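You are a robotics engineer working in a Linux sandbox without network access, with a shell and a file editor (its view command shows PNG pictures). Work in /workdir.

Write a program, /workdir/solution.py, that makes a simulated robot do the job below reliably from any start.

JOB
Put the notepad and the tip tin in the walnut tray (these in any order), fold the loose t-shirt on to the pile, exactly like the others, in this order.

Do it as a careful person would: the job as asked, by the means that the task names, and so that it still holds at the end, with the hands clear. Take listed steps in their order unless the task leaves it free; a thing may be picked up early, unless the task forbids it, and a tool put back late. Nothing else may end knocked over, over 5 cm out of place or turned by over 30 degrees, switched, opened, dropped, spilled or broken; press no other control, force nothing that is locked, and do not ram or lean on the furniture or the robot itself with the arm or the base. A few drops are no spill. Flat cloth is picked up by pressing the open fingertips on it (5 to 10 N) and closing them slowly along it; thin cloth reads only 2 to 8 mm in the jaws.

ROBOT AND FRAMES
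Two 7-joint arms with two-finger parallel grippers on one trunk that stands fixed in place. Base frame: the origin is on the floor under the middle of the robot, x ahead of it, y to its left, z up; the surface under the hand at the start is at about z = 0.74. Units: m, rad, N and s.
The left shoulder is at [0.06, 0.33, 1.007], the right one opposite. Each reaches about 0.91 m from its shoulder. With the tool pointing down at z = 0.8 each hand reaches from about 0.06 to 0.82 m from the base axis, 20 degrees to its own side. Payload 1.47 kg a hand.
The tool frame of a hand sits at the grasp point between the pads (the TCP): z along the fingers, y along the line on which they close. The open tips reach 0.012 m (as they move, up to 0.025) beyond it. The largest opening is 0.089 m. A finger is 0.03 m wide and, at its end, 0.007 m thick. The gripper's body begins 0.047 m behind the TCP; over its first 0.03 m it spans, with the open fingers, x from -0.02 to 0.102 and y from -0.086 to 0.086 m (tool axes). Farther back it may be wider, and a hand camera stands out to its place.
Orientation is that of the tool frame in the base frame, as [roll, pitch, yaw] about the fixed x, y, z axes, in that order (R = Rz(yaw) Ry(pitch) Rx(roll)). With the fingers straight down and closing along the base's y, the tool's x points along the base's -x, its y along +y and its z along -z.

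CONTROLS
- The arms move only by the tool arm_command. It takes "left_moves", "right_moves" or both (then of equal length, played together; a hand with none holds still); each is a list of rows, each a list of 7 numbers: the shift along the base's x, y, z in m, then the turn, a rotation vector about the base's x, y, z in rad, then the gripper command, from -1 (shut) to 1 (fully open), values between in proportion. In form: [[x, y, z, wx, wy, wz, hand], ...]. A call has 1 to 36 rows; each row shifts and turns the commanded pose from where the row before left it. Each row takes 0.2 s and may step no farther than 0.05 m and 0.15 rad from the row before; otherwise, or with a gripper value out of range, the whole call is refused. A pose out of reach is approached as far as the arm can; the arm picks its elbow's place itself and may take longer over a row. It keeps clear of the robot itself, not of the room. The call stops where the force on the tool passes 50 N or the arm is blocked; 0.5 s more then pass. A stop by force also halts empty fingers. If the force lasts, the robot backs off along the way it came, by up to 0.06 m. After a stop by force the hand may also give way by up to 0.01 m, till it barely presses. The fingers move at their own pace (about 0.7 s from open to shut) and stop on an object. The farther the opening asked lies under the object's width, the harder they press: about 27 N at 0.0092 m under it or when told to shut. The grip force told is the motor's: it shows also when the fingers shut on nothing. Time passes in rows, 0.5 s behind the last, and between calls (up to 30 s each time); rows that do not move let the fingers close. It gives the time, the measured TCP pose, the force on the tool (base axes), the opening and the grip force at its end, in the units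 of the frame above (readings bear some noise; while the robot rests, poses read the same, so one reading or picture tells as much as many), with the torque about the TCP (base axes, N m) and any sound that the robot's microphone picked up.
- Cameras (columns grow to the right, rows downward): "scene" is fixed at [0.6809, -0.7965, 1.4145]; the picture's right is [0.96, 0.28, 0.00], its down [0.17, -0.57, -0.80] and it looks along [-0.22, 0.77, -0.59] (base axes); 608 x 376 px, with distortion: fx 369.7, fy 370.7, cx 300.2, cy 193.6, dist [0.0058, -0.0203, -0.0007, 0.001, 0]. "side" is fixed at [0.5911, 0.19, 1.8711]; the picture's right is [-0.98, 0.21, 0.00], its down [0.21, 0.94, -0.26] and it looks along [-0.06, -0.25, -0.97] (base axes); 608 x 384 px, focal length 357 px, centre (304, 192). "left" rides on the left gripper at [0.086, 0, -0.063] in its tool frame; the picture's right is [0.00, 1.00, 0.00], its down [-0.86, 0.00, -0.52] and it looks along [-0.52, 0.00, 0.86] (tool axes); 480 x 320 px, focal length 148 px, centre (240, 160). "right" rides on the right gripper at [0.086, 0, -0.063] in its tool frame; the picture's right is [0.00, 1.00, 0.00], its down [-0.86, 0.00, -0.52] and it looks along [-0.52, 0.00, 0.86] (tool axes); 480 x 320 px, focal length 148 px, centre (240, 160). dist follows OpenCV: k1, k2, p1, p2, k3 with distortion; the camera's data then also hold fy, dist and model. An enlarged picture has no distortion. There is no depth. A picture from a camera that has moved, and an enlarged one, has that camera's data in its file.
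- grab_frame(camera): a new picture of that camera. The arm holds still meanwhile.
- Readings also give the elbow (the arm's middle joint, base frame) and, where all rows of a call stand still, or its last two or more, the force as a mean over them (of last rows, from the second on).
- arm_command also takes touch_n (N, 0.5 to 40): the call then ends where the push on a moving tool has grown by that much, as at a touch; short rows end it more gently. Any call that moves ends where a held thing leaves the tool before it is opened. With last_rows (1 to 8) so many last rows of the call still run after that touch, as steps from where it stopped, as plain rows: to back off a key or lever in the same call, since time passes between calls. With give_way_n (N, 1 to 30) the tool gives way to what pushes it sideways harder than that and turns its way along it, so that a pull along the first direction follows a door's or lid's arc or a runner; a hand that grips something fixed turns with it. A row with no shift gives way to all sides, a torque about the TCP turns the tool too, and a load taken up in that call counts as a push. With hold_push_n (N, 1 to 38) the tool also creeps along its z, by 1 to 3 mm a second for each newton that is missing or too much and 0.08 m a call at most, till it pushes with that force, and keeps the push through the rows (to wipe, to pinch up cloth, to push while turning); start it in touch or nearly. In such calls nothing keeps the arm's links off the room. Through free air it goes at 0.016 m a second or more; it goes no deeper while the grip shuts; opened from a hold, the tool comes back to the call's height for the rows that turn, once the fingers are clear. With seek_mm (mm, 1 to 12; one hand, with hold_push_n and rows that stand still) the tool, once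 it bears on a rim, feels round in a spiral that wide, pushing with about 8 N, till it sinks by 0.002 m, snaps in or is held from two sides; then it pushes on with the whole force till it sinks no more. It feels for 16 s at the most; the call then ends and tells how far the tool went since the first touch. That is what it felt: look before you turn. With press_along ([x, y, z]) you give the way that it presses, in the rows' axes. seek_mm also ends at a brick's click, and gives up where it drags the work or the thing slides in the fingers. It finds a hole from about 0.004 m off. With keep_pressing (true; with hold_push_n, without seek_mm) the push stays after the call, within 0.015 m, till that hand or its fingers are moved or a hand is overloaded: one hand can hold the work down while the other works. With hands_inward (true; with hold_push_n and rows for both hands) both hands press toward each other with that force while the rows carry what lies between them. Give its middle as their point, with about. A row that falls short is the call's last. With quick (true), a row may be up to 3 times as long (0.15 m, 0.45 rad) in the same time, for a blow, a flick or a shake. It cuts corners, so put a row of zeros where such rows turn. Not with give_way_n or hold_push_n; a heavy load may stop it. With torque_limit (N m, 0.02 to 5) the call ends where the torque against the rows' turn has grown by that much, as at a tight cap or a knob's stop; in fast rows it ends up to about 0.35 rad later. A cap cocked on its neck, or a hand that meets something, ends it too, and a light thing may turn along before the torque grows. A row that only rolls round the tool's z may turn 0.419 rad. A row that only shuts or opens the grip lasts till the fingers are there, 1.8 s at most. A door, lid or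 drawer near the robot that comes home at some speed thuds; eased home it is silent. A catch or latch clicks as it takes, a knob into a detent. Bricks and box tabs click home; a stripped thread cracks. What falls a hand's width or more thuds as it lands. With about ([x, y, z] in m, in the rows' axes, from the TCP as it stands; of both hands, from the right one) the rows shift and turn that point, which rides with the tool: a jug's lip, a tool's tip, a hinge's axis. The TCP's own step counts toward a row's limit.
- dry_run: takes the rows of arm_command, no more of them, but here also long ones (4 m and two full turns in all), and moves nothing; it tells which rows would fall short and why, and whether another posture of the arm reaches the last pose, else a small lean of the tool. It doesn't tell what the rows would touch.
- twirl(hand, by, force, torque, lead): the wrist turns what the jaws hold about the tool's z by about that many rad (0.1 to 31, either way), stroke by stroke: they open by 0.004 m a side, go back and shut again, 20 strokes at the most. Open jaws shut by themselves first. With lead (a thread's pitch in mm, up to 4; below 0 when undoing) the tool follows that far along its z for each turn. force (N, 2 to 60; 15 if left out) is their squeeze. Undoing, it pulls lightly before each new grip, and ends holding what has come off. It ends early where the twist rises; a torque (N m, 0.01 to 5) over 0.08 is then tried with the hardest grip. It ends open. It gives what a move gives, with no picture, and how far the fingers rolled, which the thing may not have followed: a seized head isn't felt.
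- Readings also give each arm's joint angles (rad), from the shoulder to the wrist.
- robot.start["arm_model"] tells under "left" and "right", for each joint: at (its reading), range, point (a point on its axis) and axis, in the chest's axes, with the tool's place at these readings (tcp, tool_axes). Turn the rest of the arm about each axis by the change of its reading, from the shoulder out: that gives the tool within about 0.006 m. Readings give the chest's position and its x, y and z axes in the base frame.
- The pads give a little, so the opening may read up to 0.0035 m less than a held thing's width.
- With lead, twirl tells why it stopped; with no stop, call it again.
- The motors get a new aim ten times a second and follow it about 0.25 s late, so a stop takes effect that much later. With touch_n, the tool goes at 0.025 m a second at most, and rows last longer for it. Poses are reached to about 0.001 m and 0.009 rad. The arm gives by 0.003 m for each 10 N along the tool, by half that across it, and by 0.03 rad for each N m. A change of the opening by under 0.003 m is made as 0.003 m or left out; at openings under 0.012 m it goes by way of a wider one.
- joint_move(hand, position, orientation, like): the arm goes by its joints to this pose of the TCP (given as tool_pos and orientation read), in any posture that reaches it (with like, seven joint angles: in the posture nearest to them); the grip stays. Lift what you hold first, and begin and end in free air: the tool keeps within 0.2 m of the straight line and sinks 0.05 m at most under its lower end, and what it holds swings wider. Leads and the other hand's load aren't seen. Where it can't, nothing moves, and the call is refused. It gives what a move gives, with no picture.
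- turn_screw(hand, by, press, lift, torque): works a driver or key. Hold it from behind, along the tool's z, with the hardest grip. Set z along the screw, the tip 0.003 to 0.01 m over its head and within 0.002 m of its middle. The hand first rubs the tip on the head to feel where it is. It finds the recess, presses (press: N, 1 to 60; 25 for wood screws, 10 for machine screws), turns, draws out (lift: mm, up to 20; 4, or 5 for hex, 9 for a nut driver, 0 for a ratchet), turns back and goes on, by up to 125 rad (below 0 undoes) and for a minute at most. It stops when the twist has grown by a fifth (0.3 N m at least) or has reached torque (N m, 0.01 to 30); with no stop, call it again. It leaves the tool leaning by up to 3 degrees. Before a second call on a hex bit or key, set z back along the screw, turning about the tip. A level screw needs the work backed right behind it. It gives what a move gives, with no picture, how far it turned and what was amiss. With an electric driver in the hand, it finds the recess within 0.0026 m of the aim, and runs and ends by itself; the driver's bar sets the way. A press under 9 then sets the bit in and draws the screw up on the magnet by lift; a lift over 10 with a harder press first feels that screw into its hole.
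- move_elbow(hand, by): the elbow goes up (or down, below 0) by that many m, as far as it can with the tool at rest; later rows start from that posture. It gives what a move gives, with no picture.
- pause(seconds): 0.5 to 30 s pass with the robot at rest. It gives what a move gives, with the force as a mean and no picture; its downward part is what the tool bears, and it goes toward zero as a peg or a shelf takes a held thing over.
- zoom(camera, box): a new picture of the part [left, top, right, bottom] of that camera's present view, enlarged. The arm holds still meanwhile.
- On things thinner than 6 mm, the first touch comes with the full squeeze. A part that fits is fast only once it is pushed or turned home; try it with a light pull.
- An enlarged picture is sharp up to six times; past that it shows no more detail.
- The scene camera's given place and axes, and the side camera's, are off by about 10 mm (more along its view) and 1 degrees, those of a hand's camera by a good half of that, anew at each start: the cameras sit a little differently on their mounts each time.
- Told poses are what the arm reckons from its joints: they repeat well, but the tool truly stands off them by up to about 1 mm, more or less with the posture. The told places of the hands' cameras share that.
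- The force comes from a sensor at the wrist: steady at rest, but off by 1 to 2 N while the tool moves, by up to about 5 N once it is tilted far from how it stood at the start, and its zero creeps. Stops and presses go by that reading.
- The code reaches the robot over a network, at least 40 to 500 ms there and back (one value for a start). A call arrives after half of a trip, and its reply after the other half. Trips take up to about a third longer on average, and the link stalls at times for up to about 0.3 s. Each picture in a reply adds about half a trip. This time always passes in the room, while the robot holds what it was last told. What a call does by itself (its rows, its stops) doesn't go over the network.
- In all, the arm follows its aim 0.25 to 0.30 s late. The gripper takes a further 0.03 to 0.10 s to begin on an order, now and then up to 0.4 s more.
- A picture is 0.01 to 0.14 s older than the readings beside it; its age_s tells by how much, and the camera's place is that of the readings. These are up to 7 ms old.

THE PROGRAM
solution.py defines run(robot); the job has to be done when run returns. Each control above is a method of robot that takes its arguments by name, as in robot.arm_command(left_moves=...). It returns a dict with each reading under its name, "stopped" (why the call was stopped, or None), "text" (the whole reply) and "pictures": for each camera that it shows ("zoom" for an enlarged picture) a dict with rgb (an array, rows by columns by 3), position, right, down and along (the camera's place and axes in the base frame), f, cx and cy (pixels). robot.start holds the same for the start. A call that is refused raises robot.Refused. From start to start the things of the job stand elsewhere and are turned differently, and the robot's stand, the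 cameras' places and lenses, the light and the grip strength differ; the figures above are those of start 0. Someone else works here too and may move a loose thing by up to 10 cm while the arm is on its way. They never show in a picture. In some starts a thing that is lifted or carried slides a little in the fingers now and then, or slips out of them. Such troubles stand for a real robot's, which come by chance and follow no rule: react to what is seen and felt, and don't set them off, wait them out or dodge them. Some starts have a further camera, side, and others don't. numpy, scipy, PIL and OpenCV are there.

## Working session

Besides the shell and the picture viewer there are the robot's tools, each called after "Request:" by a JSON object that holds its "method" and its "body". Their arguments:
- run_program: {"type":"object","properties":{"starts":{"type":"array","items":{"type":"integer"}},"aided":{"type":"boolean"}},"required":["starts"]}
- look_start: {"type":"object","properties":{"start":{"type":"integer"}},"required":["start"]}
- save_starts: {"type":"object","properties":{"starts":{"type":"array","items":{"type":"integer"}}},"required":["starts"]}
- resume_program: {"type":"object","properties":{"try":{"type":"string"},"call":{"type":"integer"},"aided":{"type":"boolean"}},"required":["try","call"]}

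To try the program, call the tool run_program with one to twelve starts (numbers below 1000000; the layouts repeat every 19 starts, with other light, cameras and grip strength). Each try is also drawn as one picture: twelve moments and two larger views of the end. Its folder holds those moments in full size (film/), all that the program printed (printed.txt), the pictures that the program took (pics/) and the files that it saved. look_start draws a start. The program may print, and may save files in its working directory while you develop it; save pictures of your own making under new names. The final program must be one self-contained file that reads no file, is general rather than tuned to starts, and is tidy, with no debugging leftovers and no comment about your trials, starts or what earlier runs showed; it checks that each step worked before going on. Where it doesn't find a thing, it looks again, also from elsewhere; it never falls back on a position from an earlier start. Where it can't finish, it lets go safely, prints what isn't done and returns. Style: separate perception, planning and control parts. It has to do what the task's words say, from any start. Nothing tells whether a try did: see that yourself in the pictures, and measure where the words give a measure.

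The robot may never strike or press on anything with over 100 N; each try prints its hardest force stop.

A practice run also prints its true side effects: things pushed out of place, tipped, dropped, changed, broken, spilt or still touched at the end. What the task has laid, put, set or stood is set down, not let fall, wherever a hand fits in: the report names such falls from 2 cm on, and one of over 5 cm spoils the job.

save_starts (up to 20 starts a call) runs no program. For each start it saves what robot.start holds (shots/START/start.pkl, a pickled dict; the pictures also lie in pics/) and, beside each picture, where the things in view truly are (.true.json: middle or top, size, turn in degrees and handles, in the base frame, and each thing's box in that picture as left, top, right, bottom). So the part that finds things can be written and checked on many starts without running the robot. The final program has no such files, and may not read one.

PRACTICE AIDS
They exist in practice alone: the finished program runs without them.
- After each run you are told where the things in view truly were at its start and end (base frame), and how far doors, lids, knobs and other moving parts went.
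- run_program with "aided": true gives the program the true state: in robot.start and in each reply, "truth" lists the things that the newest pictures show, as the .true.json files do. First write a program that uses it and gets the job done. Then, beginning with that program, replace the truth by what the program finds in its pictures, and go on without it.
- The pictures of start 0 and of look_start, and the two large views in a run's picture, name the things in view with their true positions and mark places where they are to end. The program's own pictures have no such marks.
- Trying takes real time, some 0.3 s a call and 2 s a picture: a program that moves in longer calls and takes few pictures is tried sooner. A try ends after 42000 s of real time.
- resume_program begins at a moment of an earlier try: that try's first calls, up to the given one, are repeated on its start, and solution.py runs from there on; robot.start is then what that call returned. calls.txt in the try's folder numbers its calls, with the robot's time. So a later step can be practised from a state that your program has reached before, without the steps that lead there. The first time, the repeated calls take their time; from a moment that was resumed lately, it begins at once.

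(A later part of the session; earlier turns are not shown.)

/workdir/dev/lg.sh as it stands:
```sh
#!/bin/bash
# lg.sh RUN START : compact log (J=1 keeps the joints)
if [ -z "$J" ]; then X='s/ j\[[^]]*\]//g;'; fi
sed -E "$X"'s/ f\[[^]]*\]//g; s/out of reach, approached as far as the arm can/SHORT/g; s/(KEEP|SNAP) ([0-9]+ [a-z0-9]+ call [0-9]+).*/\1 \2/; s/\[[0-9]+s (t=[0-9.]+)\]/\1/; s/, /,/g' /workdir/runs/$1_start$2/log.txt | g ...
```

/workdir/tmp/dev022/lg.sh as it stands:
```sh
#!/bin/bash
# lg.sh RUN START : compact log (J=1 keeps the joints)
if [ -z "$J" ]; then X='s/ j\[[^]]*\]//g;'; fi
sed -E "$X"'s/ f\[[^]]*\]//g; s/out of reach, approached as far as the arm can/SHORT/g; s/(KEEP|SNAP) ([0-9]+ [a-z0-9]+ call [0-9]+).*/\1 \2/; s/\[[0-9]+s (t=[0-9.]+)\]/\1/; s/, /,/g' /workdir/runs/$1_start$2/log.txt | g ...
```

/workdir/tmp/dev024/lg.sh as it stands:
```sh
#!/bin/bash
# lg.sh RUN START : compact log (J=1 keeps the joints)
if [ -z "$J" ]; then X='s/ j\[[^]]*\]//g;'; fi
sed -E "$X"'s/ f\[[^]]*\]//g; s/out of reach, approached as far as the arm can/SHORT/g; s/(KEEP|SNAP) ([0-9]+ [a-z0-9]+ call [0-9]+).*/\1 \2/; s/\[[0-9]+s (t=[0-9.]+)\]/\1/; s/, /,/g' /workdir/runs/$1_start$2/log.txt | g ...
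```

View /workdir/tmp/a.png

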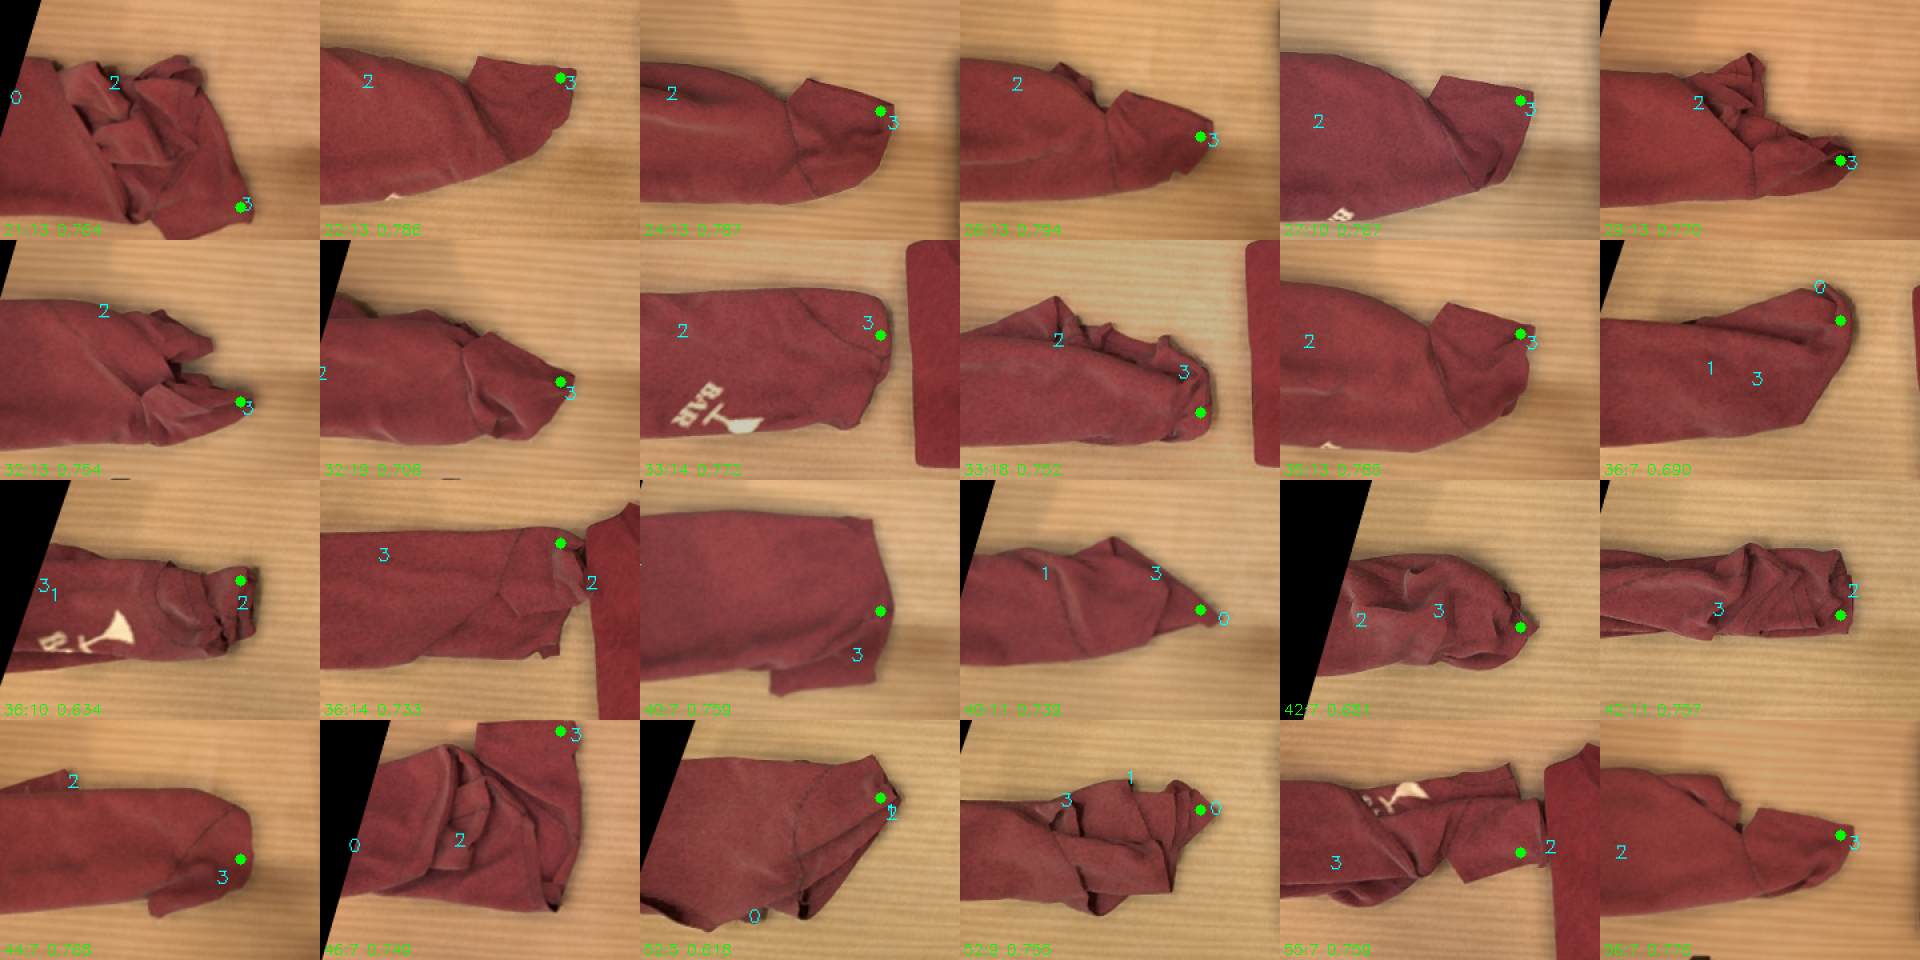

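```bash
cd /workdir; J=1 dev/lg.sh 024 47 | grep -A16 '^    cross' | cut -c1-330; echo; dev/lg.sh 024 41 | grep -B3 -A10 '^    tuck' | cut -c1-220 | grep -v dry | head -40; grep 'KEEP 7' runs/024_start41/log.txt;  C=4 python3 dev/kv.py 024 x 41:5,6,7 46:9 47:5,6,7 56:9
```

```text
    cross {'left': Stance(xy=([0.556,0.324]),yaw=0.0613,lean=-0.3),'right': Stance(xy=([0.406,0.315]),yaw=0.0613,lean=0.25)}
    dry ok
141 t=289.8  | [0.556,0.324,0.825] w0.0547 j[-0.3,0.5,0.4,1.8,-0.2,1.2,0.2] | [0.405,0.316,0.825] w0.0547 j[1.0,1.1,0.3,0.9,-0.5,1.1,1.3]
142 t=293.6  | [0.556,0.324,0.773] w0.0547 j[-0.3,0.6,0.3,1.8,-0.2,1.1,0.2] | [0.406,0.314,0.772] w0.0547 j[1.0,1.1,0.2,0.9,-0.5,1.0,1.3]
143 t=297.2  | [0.556,0.325,0.772] w0.0071 j[-0.3,0.6,0.3,1.8,-0.2,1.1,0.2] | [0.409,0.317,0.772] w0.0085 j[1.0,1.1,0.2,0.9,-0.5,1.0,1.3]
144 t=298.3  | [0.554,0.324,0.788] w0.0071 j[-0.3,0.6,0.4,1.8,-0.2,1.1,0.2] | [0.408,0.314,0.782] w0.0071 j[1.0,1.1,0.2,0.9,-0.5,1.1,1.3]
145 t=301.3  right hand SHORT: row 9 (row 9: the arm is stretched; short by 0.004 m and 0.052 rad) | [0.582,0.275,1.066] w0.0069 j[-0.3,0.4,0.4,1.3,0.1,1.7,0.3] | [0.436,0.245,1.063] w0.0071 j[1.0,0.9,0.2,0.4,-0.5,1.7,0.9]
146 t=303.2  right hand SHORT: row 1 (row 1: the arm is stretched; short by 0.007 m and 0.105 rad) | [0.58,0.273,1.071] w0.0069 j[-0.4,0.3,0.5,1.3,0.2,1.7,0.2] | [0.436,0.245,1.063] w0.0071 j[1.1,0.9,0.2,0.4,-0.5,1.7,0.9]
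147 t=304.6  right hand SHORT: row 1 (row 1: the arm is stretched; short by 0.008 m and 0.105 rad) | [0.579,0.273,1.075] w0.0069 j[-0.4,0.3,0.5,1.4,0.2,1.6,0.2] | [0.435,0.244,1.063] w0.0069 j[1.1,1.0,0.2,0.4,-0.5,1.7,0.9]
148 t=306.0  right hand SHORT: row 1 (row 1: the arm is stretched; short by 0.007 m and 0.087 rad) | [0.578,0.271,1.078] w0.0064 j[-0.4,0.3,0.5,1.4,0.3,1.6,0.2] | [0.434,0.242,1.063] w0.0069 j[1.1,1.0,0.2,0.3,-0.5,1.7,0.9]
149 t=307.1  right hand SHORT: row 1 (row 1: the arm is stretched; short by 0.007 m and 0.105 rad) | [0.578,0.272,1.08] w0.0064 j[-0.4,0.3,0.5,1.4,0.3,1.6,0.2] | [0.434,0.242,1.064] w0.0069 j[1.1,0.9,0.2,0.4,-0.5,1.7,0.9]
150 t=308.5  right hand SHORT: row 1 (row 1: the arm is stretched; short by 0.007 m and 0.087 rad) | [0.577,0.272,1.08] w0.0064 j[-0.5,0.3,0.5,1.4,0.3,1.6,0.2] | [0.433,0.24,1.064] w0.0069 j[1.1,0.9,0.2,0.4,-0.5,1.7,0.9]
151 t=310.5  right hand SHORT: row 1 (row 1: the arm is stretched; short by 0.007 m and 0.087 rad) | [0.578,0.272,1.082] w0.0064 j[-0.5,0.3,0.5,1.4,0.3,1.6,0.1] | [0.433,0.239,1.064] w0.0069 j[1.1,0.9,0.2,0.4,-0.5,1.7,0.9]
152 t=311.6  right hand SHORT: row 1 (row 1: the arm is stretched; short by 0.01 m and 0.14 rad) | [0.578,0.271,1.082] w0.0064 j[-0.5,0.3,0.5,1.4,0.3,1.6,0.1] | [0.433,0.239,1.064] w0.0069 j[1.1,0.9,0.2,0.4,-0.5,1.7,0.9]
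153 t=312.8  right hand SHORT: row 1 (row 1: the arm is stretched; short by 0.01 m and 0.14 rad) | [0.577,0.271,1.084] w0.0064 j[-0.5,0.3,0.5,1.5,0.4,1.6,0.1] | [0.433,0.238,1.065] w0.0069 j[1.1,0.9,0.2,0.4,-0.5,1.7,0.8]
154 t=314.1  right hand SHORT: row 1 (row 1: the arm is stretched; short by 0.009 m and 0.122 rad) | [0.577,0.27,1.087] w0.0064 j[-0.5,0.2,0.5,1.5,0.4,1.6,0.1] | [0.432,0.238,1.065] w0.0069 j[1.1,1.0,0.2,0.3,-0.5,1.8,0.8]
155 t=315.3  right hand SHORT: row 1 (row 1: the arm is stretched; short by 0.009 m and 0.122 rad) | [0.576,0.27,1.088] w0.0064 j[-0.5,0.2,0.5,1.5,0.4,1.5,0.1] | [0.431,0.237,1.065] w0.0069 j[1.1,1.0,0.1,0.4,-0.5,1.8,0.8]

120 t=214.9  | [0.412,0.576,0.769] w0.0396 | [0.447,-0.028,0.77] w0.0400
121 t=223.1  | [0.414,0.576,0.767] w0.0029 | [0.449,-0.027,0.767] w0.0079
122 t=224.6  | [0.412,0.576,0.783] w0.0023 | [0.447,-0.028,0.782] w0.0036
    tuck 0.127 0.128 {'left': Stance(xy=([0.413,0.576]),yaw=1.6208,lean=0.0),'right': Stance(xy=([ 0.447,-0.028]),yaw=1.6208,lean=0.0)}
123 t=226.5 touch | [0.411,0.594,0.783] w0.0023 | [0.449,-0.046,0.782] w0.0036
124 t=230.9  | [0.396,0.589,0.783] w0.0023 | [0.433,-0.045,0.784] w0.0036
125 t=233.3  | [0.396,0.589,0.883] w0.0396 | [0.432,-0.044,0.883] w0.0396
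126 t=234.9  | [0.396,0.59,0.933] w0.0887 | [0.432,-0.044,0.933] w0.0887
127 t=238.2  | [0.608,0.279,1.258] w0.0887 | [0.432,-0.044,0.933] w0.0887
128 t=241.1  | [0.608,0.279,1.258] w0.0887 | [0.481,-0.359,1.15] w0.0887
    KEEP 6 see call 129
    shirt [ 0.519 -0.087] [[-0.998  0.019] [-0.032  0.999]] logo 1.0164 flat True collar 0.64 far shoulder 1.00 far side 1.00 hem 1.00
    near fold [0.126 0.115]
--
132 t=247.0 touch | [0.635,0.562,0.772] w0.0400 | [0.669,-0.029,0.768] w0.0400
133 t=250.6  | [0.635,0.563,0.769] w0.0023 | [0.671,-0.028,0.767] w0.0040
134 t=252.4  | [0.634,0.562,0.784] w0.0023 | [0.669,-0.03,0.781] w0.0040
    tuck -0.1295 -0.1365 {'left': Stance(xy=([0.634,0.565]),yaw=1.6028,lean=0.0),'right': Stance(xy=([ 0.67 ,-0.028]),yaw=1.6028,lean=0.0)}
135 t=254.8  | [0.633,0.582,0.784] w0.0023 | [0.67,-0.05,0.78] w0.0040
136 t=260.2  | [0.649,0.582,0.783] w0.0023 | [0.687,-0.043,0.785] w0.0040
137 t=263.4  | [0.648,0.583,0.883] w0.0403 | [0.686,-0.043,0.883] w0.0400
138 t=265.7  | [0.648,0.582,0.933] w0.0887 | [0.687,-0.043,0.933] w0.0887
139 t=267.8  | [0.608,0.278,1.258] w0.0887 | [0.686,-0.043,0.933] w0.0887
140 t=270.2  | [0.608,0.278,1.257] w0.0887 | [0.48,-0.361,1.149] w0.0887
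    KEEP 7 see call 141
    strip Box(centre=([0.529,0.591]),size=(0.68,0.286),yaw=1.6370) 0.6858 [[0.113 0.118 0.126 0.127 0.124 0.122 0.125 0.124] [0.126 0.123 0.124 0.123 0.123 0.122 0.129 0.129]]
142 t=271.8  | [0.608,0.278,1.257] w0.0887 | [0.55,-0.259,1.158] w0.0887
    pile now Box(centre=([ 0.617,-0.26 ]),size=(0.372,0.286),yaw=0.1089) was Box(centre=([ 0.618,-0.26 ]),size=(0.372,0.286),yaw=0.1116)
    KEEP 7 see call 141 {'name': 'staff t-shirt', 'centre': [0.552, 0.222, 0.752], 'corners': [[0.691, -0.058, 0.77], [0.657, 0.604, 0.744], [0.419, 0.593, 0.75], [0.458, -0.064, 0.756]], 'top_z': 0.786, 'own_corners': [[0.541, 0.571, 0.743], [0.534, 0.564, 0.742], [0.641, 0.079, 0.741], [0.519, 0.051, 0.771]], 'lies_open': 0.48, 'neck': [0.577, -0.076, 0.742]}
```

View /workdir/tmp/a.png

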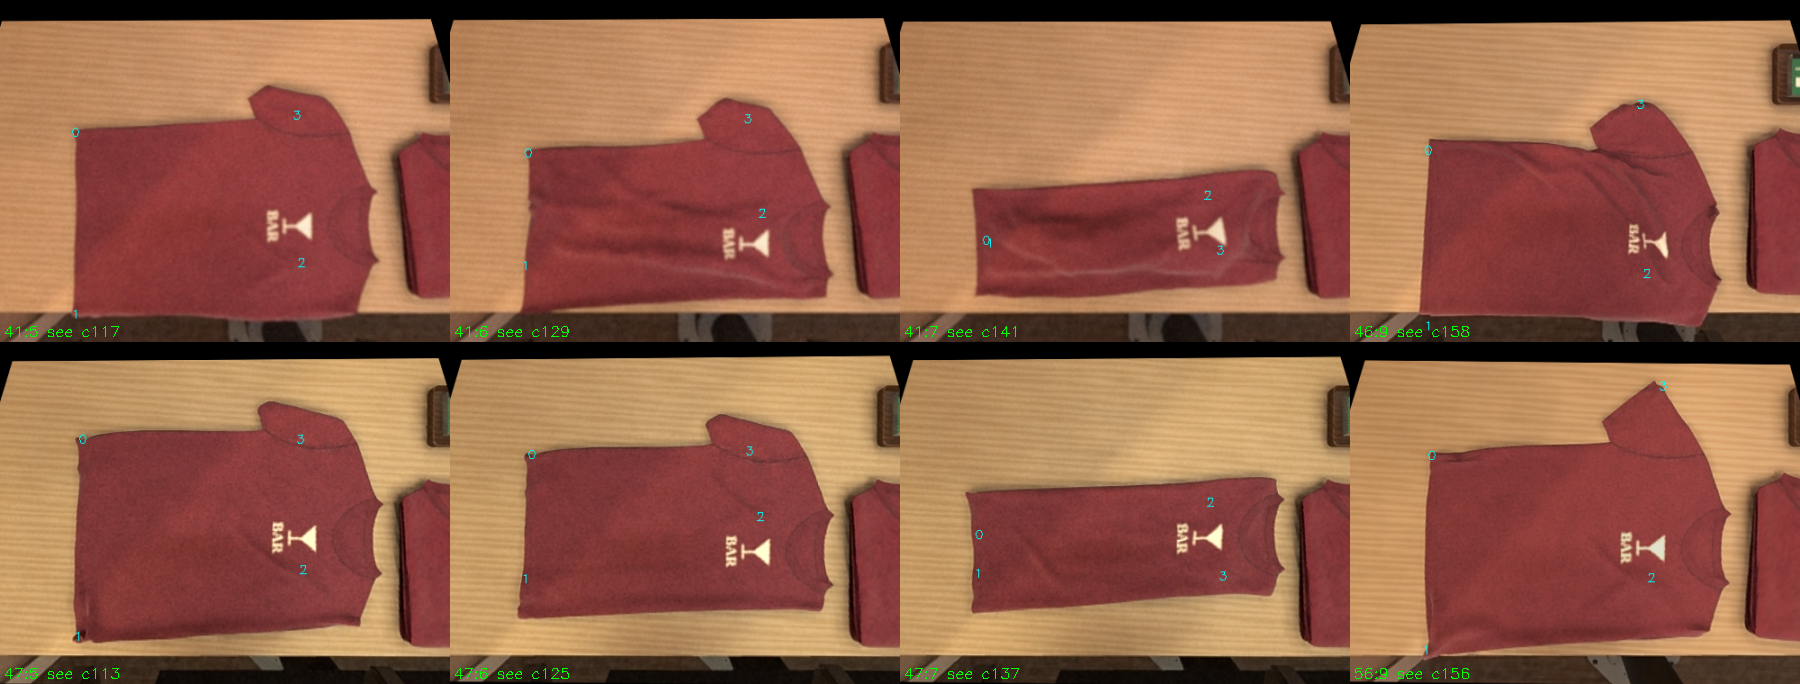

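```bash
cd /workdir; ls dev tmp | head -150; wc -l dev/*.py; cat dev/p7_fold.py
```

```text
dev:
build.sh
e1.py
e10.py
e11.py
e2.py
e3.py
e4.py
e5.py
e6.py
e7.py
e8.py
e9.py
ed.py
kv.py
lg.sh
lib0.py
mk.sh
p0_head.py
p1_see.py
p2_find.py
p3_shirt.py
p4_plan.py
p5_ctl.py
p6_job.py
p7_fold.py
p8_dev.py
util.py

tmp:
a.png
af.py
af2.py
air.py
air2.py
air3.py
air4.py
b.png
c1.py
c2.py
c3.py
cal.py
cp.py
cp2.py
dev017
dev019
dev022
dev024
dg.py
dry.py
ed1.py
ed10.py
ed11.py
ed12.py
ed2.py
ed3.py
ed4.py
ed5.py
ed6.py
ed7.py
ed8.py
ed9.py
f1.py
f2.py
fo.py
g1.py
h1.py
hg.py
lean.py
ln.py
log.txt
m1.py
mk
mock.py
mounts.pkl
nh.py
pat.py
pl.py
q.py
scene0.png
scene1.png
sh.py
side0.png
side1.png
sn.py
sv.py
sv2.py
tips.py
un.py
v1.py
    17 dev/e1.py
    47 dev/e10.py
    21 dev/e11.py
    30 dev/e2.py
    45 dev/e3.py
    39 dev/e4.py
    23 dev/e5.py
    20 dev/e6.py
    24 dev/e7.py
    16 dev/e8.py
    32 dev/e9.py
     8 dev/ed.py
    31 dev/kv.py
   199 dev/lib0.py
   132 dev/p0_head.py
   131 dev/p1_see.py
   110 dev/p2_find.py
   256 dev/p3_shirt.py
   232 dev/p4_plan.py
   197 dev/p5_ctl.py
   184 dev/p6_job.py
   321 dev/p7_fold.py
    66 dev/p8_dev.py
    42 dev/util.py
  2223 total
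# ----------------------------------------------------------------------------
# The job: the shirt
# ----------------------------------------------------------------------------

ROUNDS = 16
FOLD_BEYOND_PINCH = 0.004
LAY_Z = TABLE_Z + 0.043
CROSS_CARRY_X = 0.51  # nearer in, the left arm winds its first joint up; farther out, it falls short
# A tuck lifts the fold's line inward till the flap hangs free, and lays it back over the flap: (inward, height).
TUCK_PATH = ((0.06, 0.175), (0.24, 0.27), (0.17, 0.135), (0.04, 0.055), (-0.015, 0.043))


class ShirtWork:
    """What spreading and folding share: the free part of the table, to the left of the pile, and the look at it."""

    def __init__(self, arms, bench):
        self.arms, self.bench = arms, bench

    @property
    def near(self):
        """The x at which the work begins: the table's edge, if that leaves the arms room."""
        return max(self.bench.table.near, 0.25)

    @property
    def beside(self):
        """The y at which the free part of the table begins."""
        return max(corner[1] for corner in self.bench.pile.corners()) - 0.005

    def see(self):
        """The cloth as seen from over the free part of the table, or None."""
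        arms = self.arms
        arms.retire({LEFT: looking(LEFT, (self.near + 0.3, self.beside + 0.38), 0.6), RIGHT: WAITING})
        view = arms.look(LEFT)
        cloth = find_cloth(view, self.bench.pile)
        keep(self, 'see', view, cloth)  # DEV
        return cloth

    def let_go(self):
        """Leave the shirt to one hand, lower it to the free part of the table, and open that hand too."""
        arms = self.arms
        shut = sorted((hand for hand in HANDS if arms.opening[hand] == 0), key=lambda hand: not arms.holding([hand]))
        for hand in shut[1:]:
            with suppress(Mishap):
                arms.release([hand], 0.06)
            with suppress(Mishap):
                arms.park(hand)
        for hand in shut[:1]:
            place, z = (self.near + 0.22, self.beside + (0.4 if hand == LEFT else 0.15)), arms.position(hand)[2]
            with suppress(Mishap):
                if z > TABLE_Z + 0.12:
                    arms.go(hand, *[carrying(hand, at(place, height), arms.yaw(hand)) for height in (max(z, 1.0), LAY_Z + 0.06)])
            with suppress(Mishap):
                arms.release([hand], 0.06)


class Spreading(ShirtWork):
    """Brings the shirt to lie flat and face up, with its hem to the left."""

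    def spread(self, attempt):
        """What hangs lowest from the shirt's top is a hem corner, and from there the other side's sleeve."""
        if self.take_up(attempt):
            self.change_ends()
        self.lay_by_side(self.open_out())
        cloth = self.see()
        shirt = cloth and find_body(cloth)
        trace_shirt(self, shirt)  # DEV
        if not (shirt and shirt.lies_flat()):
            raise Mishap('it does not lie flat')
        return shirt

    def take_up(self, attempt):
        """Get the shirt into the left hand; tells whether that is by its top, or else by what may be a hem corner."""
        arms, bench, cloth = self.arms, self.bench, self.see()
        if bench.pile_covered and (cloth is None or area(cloth.mask) < 0.02):
            arms.take({LEFT: stance_at(LEFT, bench.pile.point(0.11, 0.07), ALONG_Y, most_turn=1.5)}, bench.pile_top + 0.005)
            return True
        shirt = cloth and find_collar(cloth)
        if shirt:
            # Hung from this shoulder, the shirt opens out face up.
            side, usable = FAR if shirt.face_up() else NEAR, bench.free() & (depth_in(cloth.mask) > 0.01)
            trace('take up', side, shirt.origin, shirt.down, shirt.logo_share())  # DEV
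            for across in (SHOULDER_HOLD, 0.14, 0.1):
                place = shirt.shoulder(side * across, 0.02)
                stance = stance_at(LEFT, place, bearing(shirt.down), most_turn=1.5)
                if stance and sample(usable, place)[0]:
                    arms.take({LEFT: stance})
                    return True
        middle = np.array([self.near + 0.3, self.beside + 0.38]) if cloth is None else cloth.centre
        self.take_tip(middle + ((0, 0.3), (0, -0.3), (-0.3, 0))[attempt % 3])
        return attempt % 4 != 0

    def take_tip(self, near):
        """Pinch a pointed end of the cloth near a place with the left hand."""
        bench = self.bench
        cloth = bench.search(lambda view: find_cloth(view, bench.pile, TABLE_Z + 0.008), 'it',
                             (self.near + 0.27, np.clip(near[1] - 0.2, self.beside + 0.2, 0.65)), LEFT, 0.48)
        stance = tip_to_take(cloth, bench.free(), near)
        trace('tip', near, stance)  # DEV
        self.arms.take({LEFT: stance}, opening=0.045)

    def draw_line(self):
        """Hang the shirt from the left hand, and draw it out so that its lowest end trails on the table."""
        arms, x, y = self.arms, self.near + 0.2, min(self.beside + 0.06, 0.11)
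        lift = [arms.raised(LEFT, 0.07), carrying(LEFT, (x, y + 0.2, 1.3), (arms.yaw(LEFT) + ALONG_X) / 2),
                carrying(LEFT, (x, y + 0.08, 1.62), ALONG_X), carrying(LEFT, (x, y, 1.57), ALONG_X)]
        arms.follow({LEFT: lift, RIGHT: [WAITING]}, BRISK)
        arms.go(LEFT, *[carrying(LEFT, point, ALONG_X) for point in ((x, y + 0.3, 1.37), (x, y + 0.66, 1.13))])
        arms.expect_cloth([LEFT])

    def change_ends(self):
        """Lay out what the left hand holds, and take the end that hung lowest instead."""
        arms = self.arms
        self.draw_line()
        arms.go(LEFT, carrying(LEFT, at(arms.position(LEFT), LAY_Z + 0.04), ALONG_X))
        arms.release([LEFT], 0.06)
        cloth = self.see()
        if cloth is None:
            raise Mishap('it is not to be seen')
        self.take_tip(cloth.right_end())

    def open_out(self):
        """Lay the shirt out between the left hand and its farthest end; gives it if it then lies face up."""
        arms, pile = self.arms, self.bench.pile
        self.draw_line()
        arms.go(RIGHT, looking(RIGHT, (self.near + 0.24, min(self.beside + 0.12, 0.18)), 0.45), pace=FREE)
        view = arms.look(RIGHT)
        cloth = find_cloth(view, pile, TABLE_Z + 0.01)
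        keep(self, 'line', view, cloth)  # DEV
        end = cloth and cloth.farthest_from(arms.position(LEFT)[:2], self.bench.free())
        if end is None:
            raise Mishap('its end is not to be seen')
        arms.take({RIGHT: stance_at(RIGHT, end, ALONG_X, most_turn=1.2)}, opening=0.055)
        end, corner = self.lay_diagonal()
        arms.go(RIGHT, looking(RIGHT, end + 0.35 * (corner - end) - (0.18, 0), 0.5), pace=FREE)
        view = arms.look(RIGHT)
        cloth = find_cloth(view, pile, margin=-1 if end[1] < self.beside - 0.1 else 0.012)
        keep(self, 'diag', view, cloth)  # DEV
        shirt = cloth and find_on_diagonal(cloth, end, corner)
        if not shirt:
            raise Mishap('it did not open out face up')
        return shirt

    def lay_diagonal(self):
        """Stretch the shirt between both hands, lay it away from the robot and open the right one; gives both places."""
        arms, yaws = self.arms, dict.fromkeys(HANDS, ALONG_X)
        # The near shoulder comes to lie about 0.37 to the left of the right hand, which has to get there.
        y = min(self.beside + 0.03, np.interp(self.near, (0.25, 0.33), (0.31, 0.37)) - 0.37, self.bench.table.left - 0.92)
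        z = LAY_Z + (0.015 if y > self.beside else 0.05)
        right, left = diagonal_ends(self.near, y, self.bench.tray)
        x, gap = max(right - 0.45, 0.22), min(arms.span() + 0.03, 0.68)
        lift = paths_of({RIGHT: [(x + 0.06, y + 0.03, 1.25)], LEFT: [(x + 0.06, y + 0.03 + gap, 1.25)]}, yaws, 0.07)
        arms.follow({RIGHT: [arms.raised(RIGHT, 0.04)] + lift[RIGHT], LEFT: [Pose()] + lift[LEFT]}, BRISK)
        length = arms.stretch(0.85 - gap) - 0.015
        trace('diagonal', length, y, right, left)  # DEV
        along = np.array([left - right, np.sqrt(length ** 2 - (left - right) ** 2), 0])
        ways = (np.array([(x, y, 1.2), (far, y, z)]) for far in right - np.arange(0, 0.07, 0.015))
        arms.follow(arms.first_in_reach(paths_of({RIGHT: way, LEFT: way + along}, yaws) for way in ways))
        places = arms.position(RIGHT)[:2], arms.position(LEFT)[:2]
        arms.release([RIGHT], 0.06)
        return places

    def lay_by_side(self, shirt):
        """Take the near shoulder to the hem corner that is held, hang the shirt by that side and draw it down on to the table."""
        arms, x, y = self.arms, self.near + 0.25, self.beside + 0.1
        stance = stance_at(RIGHT, shirt.shoulder(NEAR * SHOULDER_HOLD, 0.02), bearing(shirt.down), most_turn=1.2)
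        trace('shoulder', stance)  # DEV
        yaws = {RIGHT: ALONG_X + arms.take({RIGHT: stance})[RIGHT].yaw - bearing(shirt.down), LEFT: ALONG_X + 0.6}
        gap = min(arms.span() - 0.04, 0.54)
        lift = paths_of({RIGHT: [(x, y, 1.3)], LEFT: [(x, y + gap, 1.35)]}, yaws, 0.05)
        arms.follow({hand: [arms.raised(hand, 0.04)] + lift[hand] for hand in HANDS}, BRISK)
        length = arms.stretch(0.66 - gap) - 0.012
        trace('side', length)  # DEV
        arms.follow(arms.first_in_reach(paths_of(side_lay(self.near, y, length, reach), yaws)
                                        for reach in np.arange(0.895, 0.82, -0.012)))
        arms.expect_cloth(HANDS)
        arms.release(HANDS)


class Folding(ShirtWork):
    """Tucks the flat shirt's sides under and lays the strip, doubled, on the pile."""

    def fold(self, shirt):
        cloth = self.tuck(shirt, NEAR)
        shirt = cloth and find_body(cloth)
        trace_shirt(self, shirt)  # DEV
        if not (shirt and shirt.lies_flat(collar_share=0.3)):
            raise Mishap('the first tuck spoilt it')
        cloth = self.tuck(shirt, FAR)
        shirt = cloth and find_collar(cloth)
        strip = shirt and Strip.of(shirt)
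        if strip: trace('strip', strip.axis, strip.length, strip.sides(np.arange(0.04, 0.62, 0.08)))  # DEV
        if not (strip and strip.is_even()):
            raise Mishap('the second tuck spoilt it')
        self.bench.follow_pile()
        self.lay_on_pile(self.hold_across(self.within_reach(shirt, strip)))

    def tuck(self, shirt, side):
        """Fold one side under along the shirt's length; gives the cloth as it then lies."""
        arms, collar = self.arms, find_collar(shirt.cloth)
        folds = STRIP_WIDTH / 2 + np.array([0.006, 0.007])  # at the shoulder and the hem; the middle draws in
        if side == FAR:
            made = [run_length(shirt.cloth.mask, start, shirt.across) for start in (collar.point(0, 0.1), shirt.point(0, 0.62))]
            trace('near fold', np.array(made))  # DEV
            folds += np.clip(0.5 * (folds - made), -0.012, 0.012)
        top, bottom = side * (folds - FOLD_BEYOND_PINCH)
        places = {RIGHT: collar.shoulder(top, 0.022), LEFT: shirt.hem(bottom, 0.022)}
        stances = arms.take({hand: stance_at(hand, places[hand], bearing(shirt.down)) for hand in HANDS})
        trace('tuck', top, bottom, stances)  # DEV
        line = places[LEFT] - places[RIGHT]
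        extra = arms.stretch(0.04, 1.5) - 0.006 - norm(line)
        places = {hand: places[hand] + sign * extra / 2 * unit(line) for hand, sign in ((LEFT, 1), (RIGHT, -1))}
        inward = side * heading(bearing(line) - np.pi / 2)
        arms.follow(paths_of({hand: [at(places[hand] + s * inward, TABLE_Z + z) for s, z in TUCK_PATH] for hand in HANDS},
                             {hand: stances[hand].yaw for hand in HANDS}))
        arms.expect_cloth(HANDS)
        arms.release(HANDS)
        return self.see()

    def within_reach(self, shirt, strip):
        """Draw the strip by its shoulders towards the pile, if the right hand doesn't get to its middle."""
        arms = self.arms
        way = np.array([0.3 if strip.axis.centre[0] < 0.45 else 0.0, -1.0])
        shift = next((s for s in np.arange(0, 0.35, 0.02) if cross_stances(strip, s * way * (0.5, 1))), 0)
        trace('shift', shift)  # DEV
        if shift == 0:
            return strip
        by, z = (shift + 0.03) * way, self.bench.pile_top + 0.048
        places = {LEFT: shirt.point(-0.11, 0.05), RIGHT: shirt.point(0.11, 0.05)}
        stances = arms.take({hand: stance_at(hand, place, bearing(shirt.down) - np.pi / 2) for hand, place in places.items()})
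        arms.follow(paths_of({hand: [at(place - (0, 0.01), z), at(place + by, z)] for hand, place in places.items()},
                             {hand: stances[hand].yaw for hand in HANDS}))
        arms.release(HANDS)
        cloth = self.see()
        if cloth is None:
            raise Mishap('it is not to be seen')
        return Strip(cloth, Box(strip.axis.point(-0.28) + by * (0.5, 1), strip.axis.size, strip.axis.yaw), strip.length)

    def hold_across(self, strip):
        """Pinch the strip at both ends of the cross fold's line, through the flaps under it."""
        arms, stances = self.arms, cross_stances(strip)
        trace('cross', stances)  # DEV
        if stances is None:
            raise Mishap('its middle is out of reach')
        stances = arms.take(stances, TABLE_Z + 0.003, 0.055, TWO_LAYERS)
        return CrossHold(stances, norm(stances[LEFT].xy - stances[RIGHT].xy))

    def lay_on_pile(self, hold):
        """Lift the strip so that it hangs doubled, turn it, and lay it on the pile from the far end."""
        arms, pile, top = self.arms, self.bench.pile, self.bench.pile_top
        middle, angle = (hold.stances[LEFT].xy + hold.stances[RIGHT].xy) / 2, hold.angle
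        over = np.array([CROSS_CARRY_X, middle[1]])
        arms.follow(hold.paths([(at(middle, TABLE_Z + 0.085), angle, 0), (at(over - (0, 0.05), 1.025), angle + 0.1, CROSS_TILT / 2),
                                (at(over - (0, 0.13), top + 0.39), angle + 0.5, CROSS_TILT)]))
        slack_span = arms.span()
        hold.gap += arms.stretch(0.05, 1.5) - slack_span - 0.008
        paths = arms.first_in_reach(hold.paths(pile_lay(pile, top, over, out)) for out in np.arange(0.235, 0.14, -0.012))
        trace('gap', hold.gap, 'out', (paths[LEFT][1].position + paths[RIGHT][1].position) / 2 - at(pile.centre, top), paths[LEFT][1].axes[:, 2], paths[RIGHT][1].axes[:, 2])  # DEV
        self.bench.pile_covered = True
        arms.follow({hand: path[:1] for hand, path in paths.items()})
        arms.follow({hand: path[1:2] for hand, path in paths.items()}, GENTLE)
        arms.wait(2.0)
        arms.expect_cloth(HANDS)
        dev_hang(self)  # DEV
        arms.follow({hand: path[2:] for hand, path in paths.items()})
        arms.release(HANDS)

    def faults(self):
        """What is seen to be wrong with the shirt on the pile."""
        self.arms.retire({LEFT: looking(LEFT, (self.near + 0.3, self.beside + 0.38), 0.6), RIGHT: WAITING})
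        view = self.bench.pile_view()
        dev_after(self, view)  # DEV
        return Folded(view, self.bench.pile, self.bench.pile_top + 0.012).faults()


def fold_shirt(arms, bench):
    """Tells whether the shirt lies neatly on the pile in the end."""
    spreading, folding = Spreading(arms, bench), Folding(arms, bench)
    for attempt in range(ROUNDS):
        if late(): break  # DEV
        try:
            folding.fold(spreading.spread(attempt))
            faults = folding.faults()
        except Mishap as mishap:
            print(f't-shirt: {mishap}')
            trace('MISHAP', mishap)  # DEV
            folding.let_go()
            continue
        faults = dev_faults(faults)  # DEV
        if faults:
            print('t-shirt: on the pile it ' + ', '.join(faults))
        if not faults or attempt >= ROUNDS - 3:
            return not faults
    return False


def run(robot):
    arms, done = Arms(robot), dict.fromkeys([TIN.name, NOTEPAD.name, 't-shirt'], False)
    variant(robot)  # DEV
    try:
        bench = Bench(arms)
        trace(bench.pile, bench.table)  # DEV
        dev_layout(bench)  # DEV
        stowing = Stowing(arms, bench)
        for item in ITEMS:
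            done[item.name] = stowing.stow(item)
        bench.find_pile()
        dev_before(arms, bench)  # DEV
        if not bench.pile_is_clear():
            raise Mishap('the pile is not clear for the t-shirt')
        done['t-shirt'] = fold_shirt(arms, bench)
        for item in ITEMS:
            done[item.name] = stowing.stow(item)
    except Mishap as mishap:
        print(mishap)
    for hand in HANDS:
        with suppress(Mishap):
            arms.park(hand)
    undone = [name for name, is_done in done.items() if not is_done]
    print('Not done: ' + ', '.join(undone) if undone else 'Done.')
```

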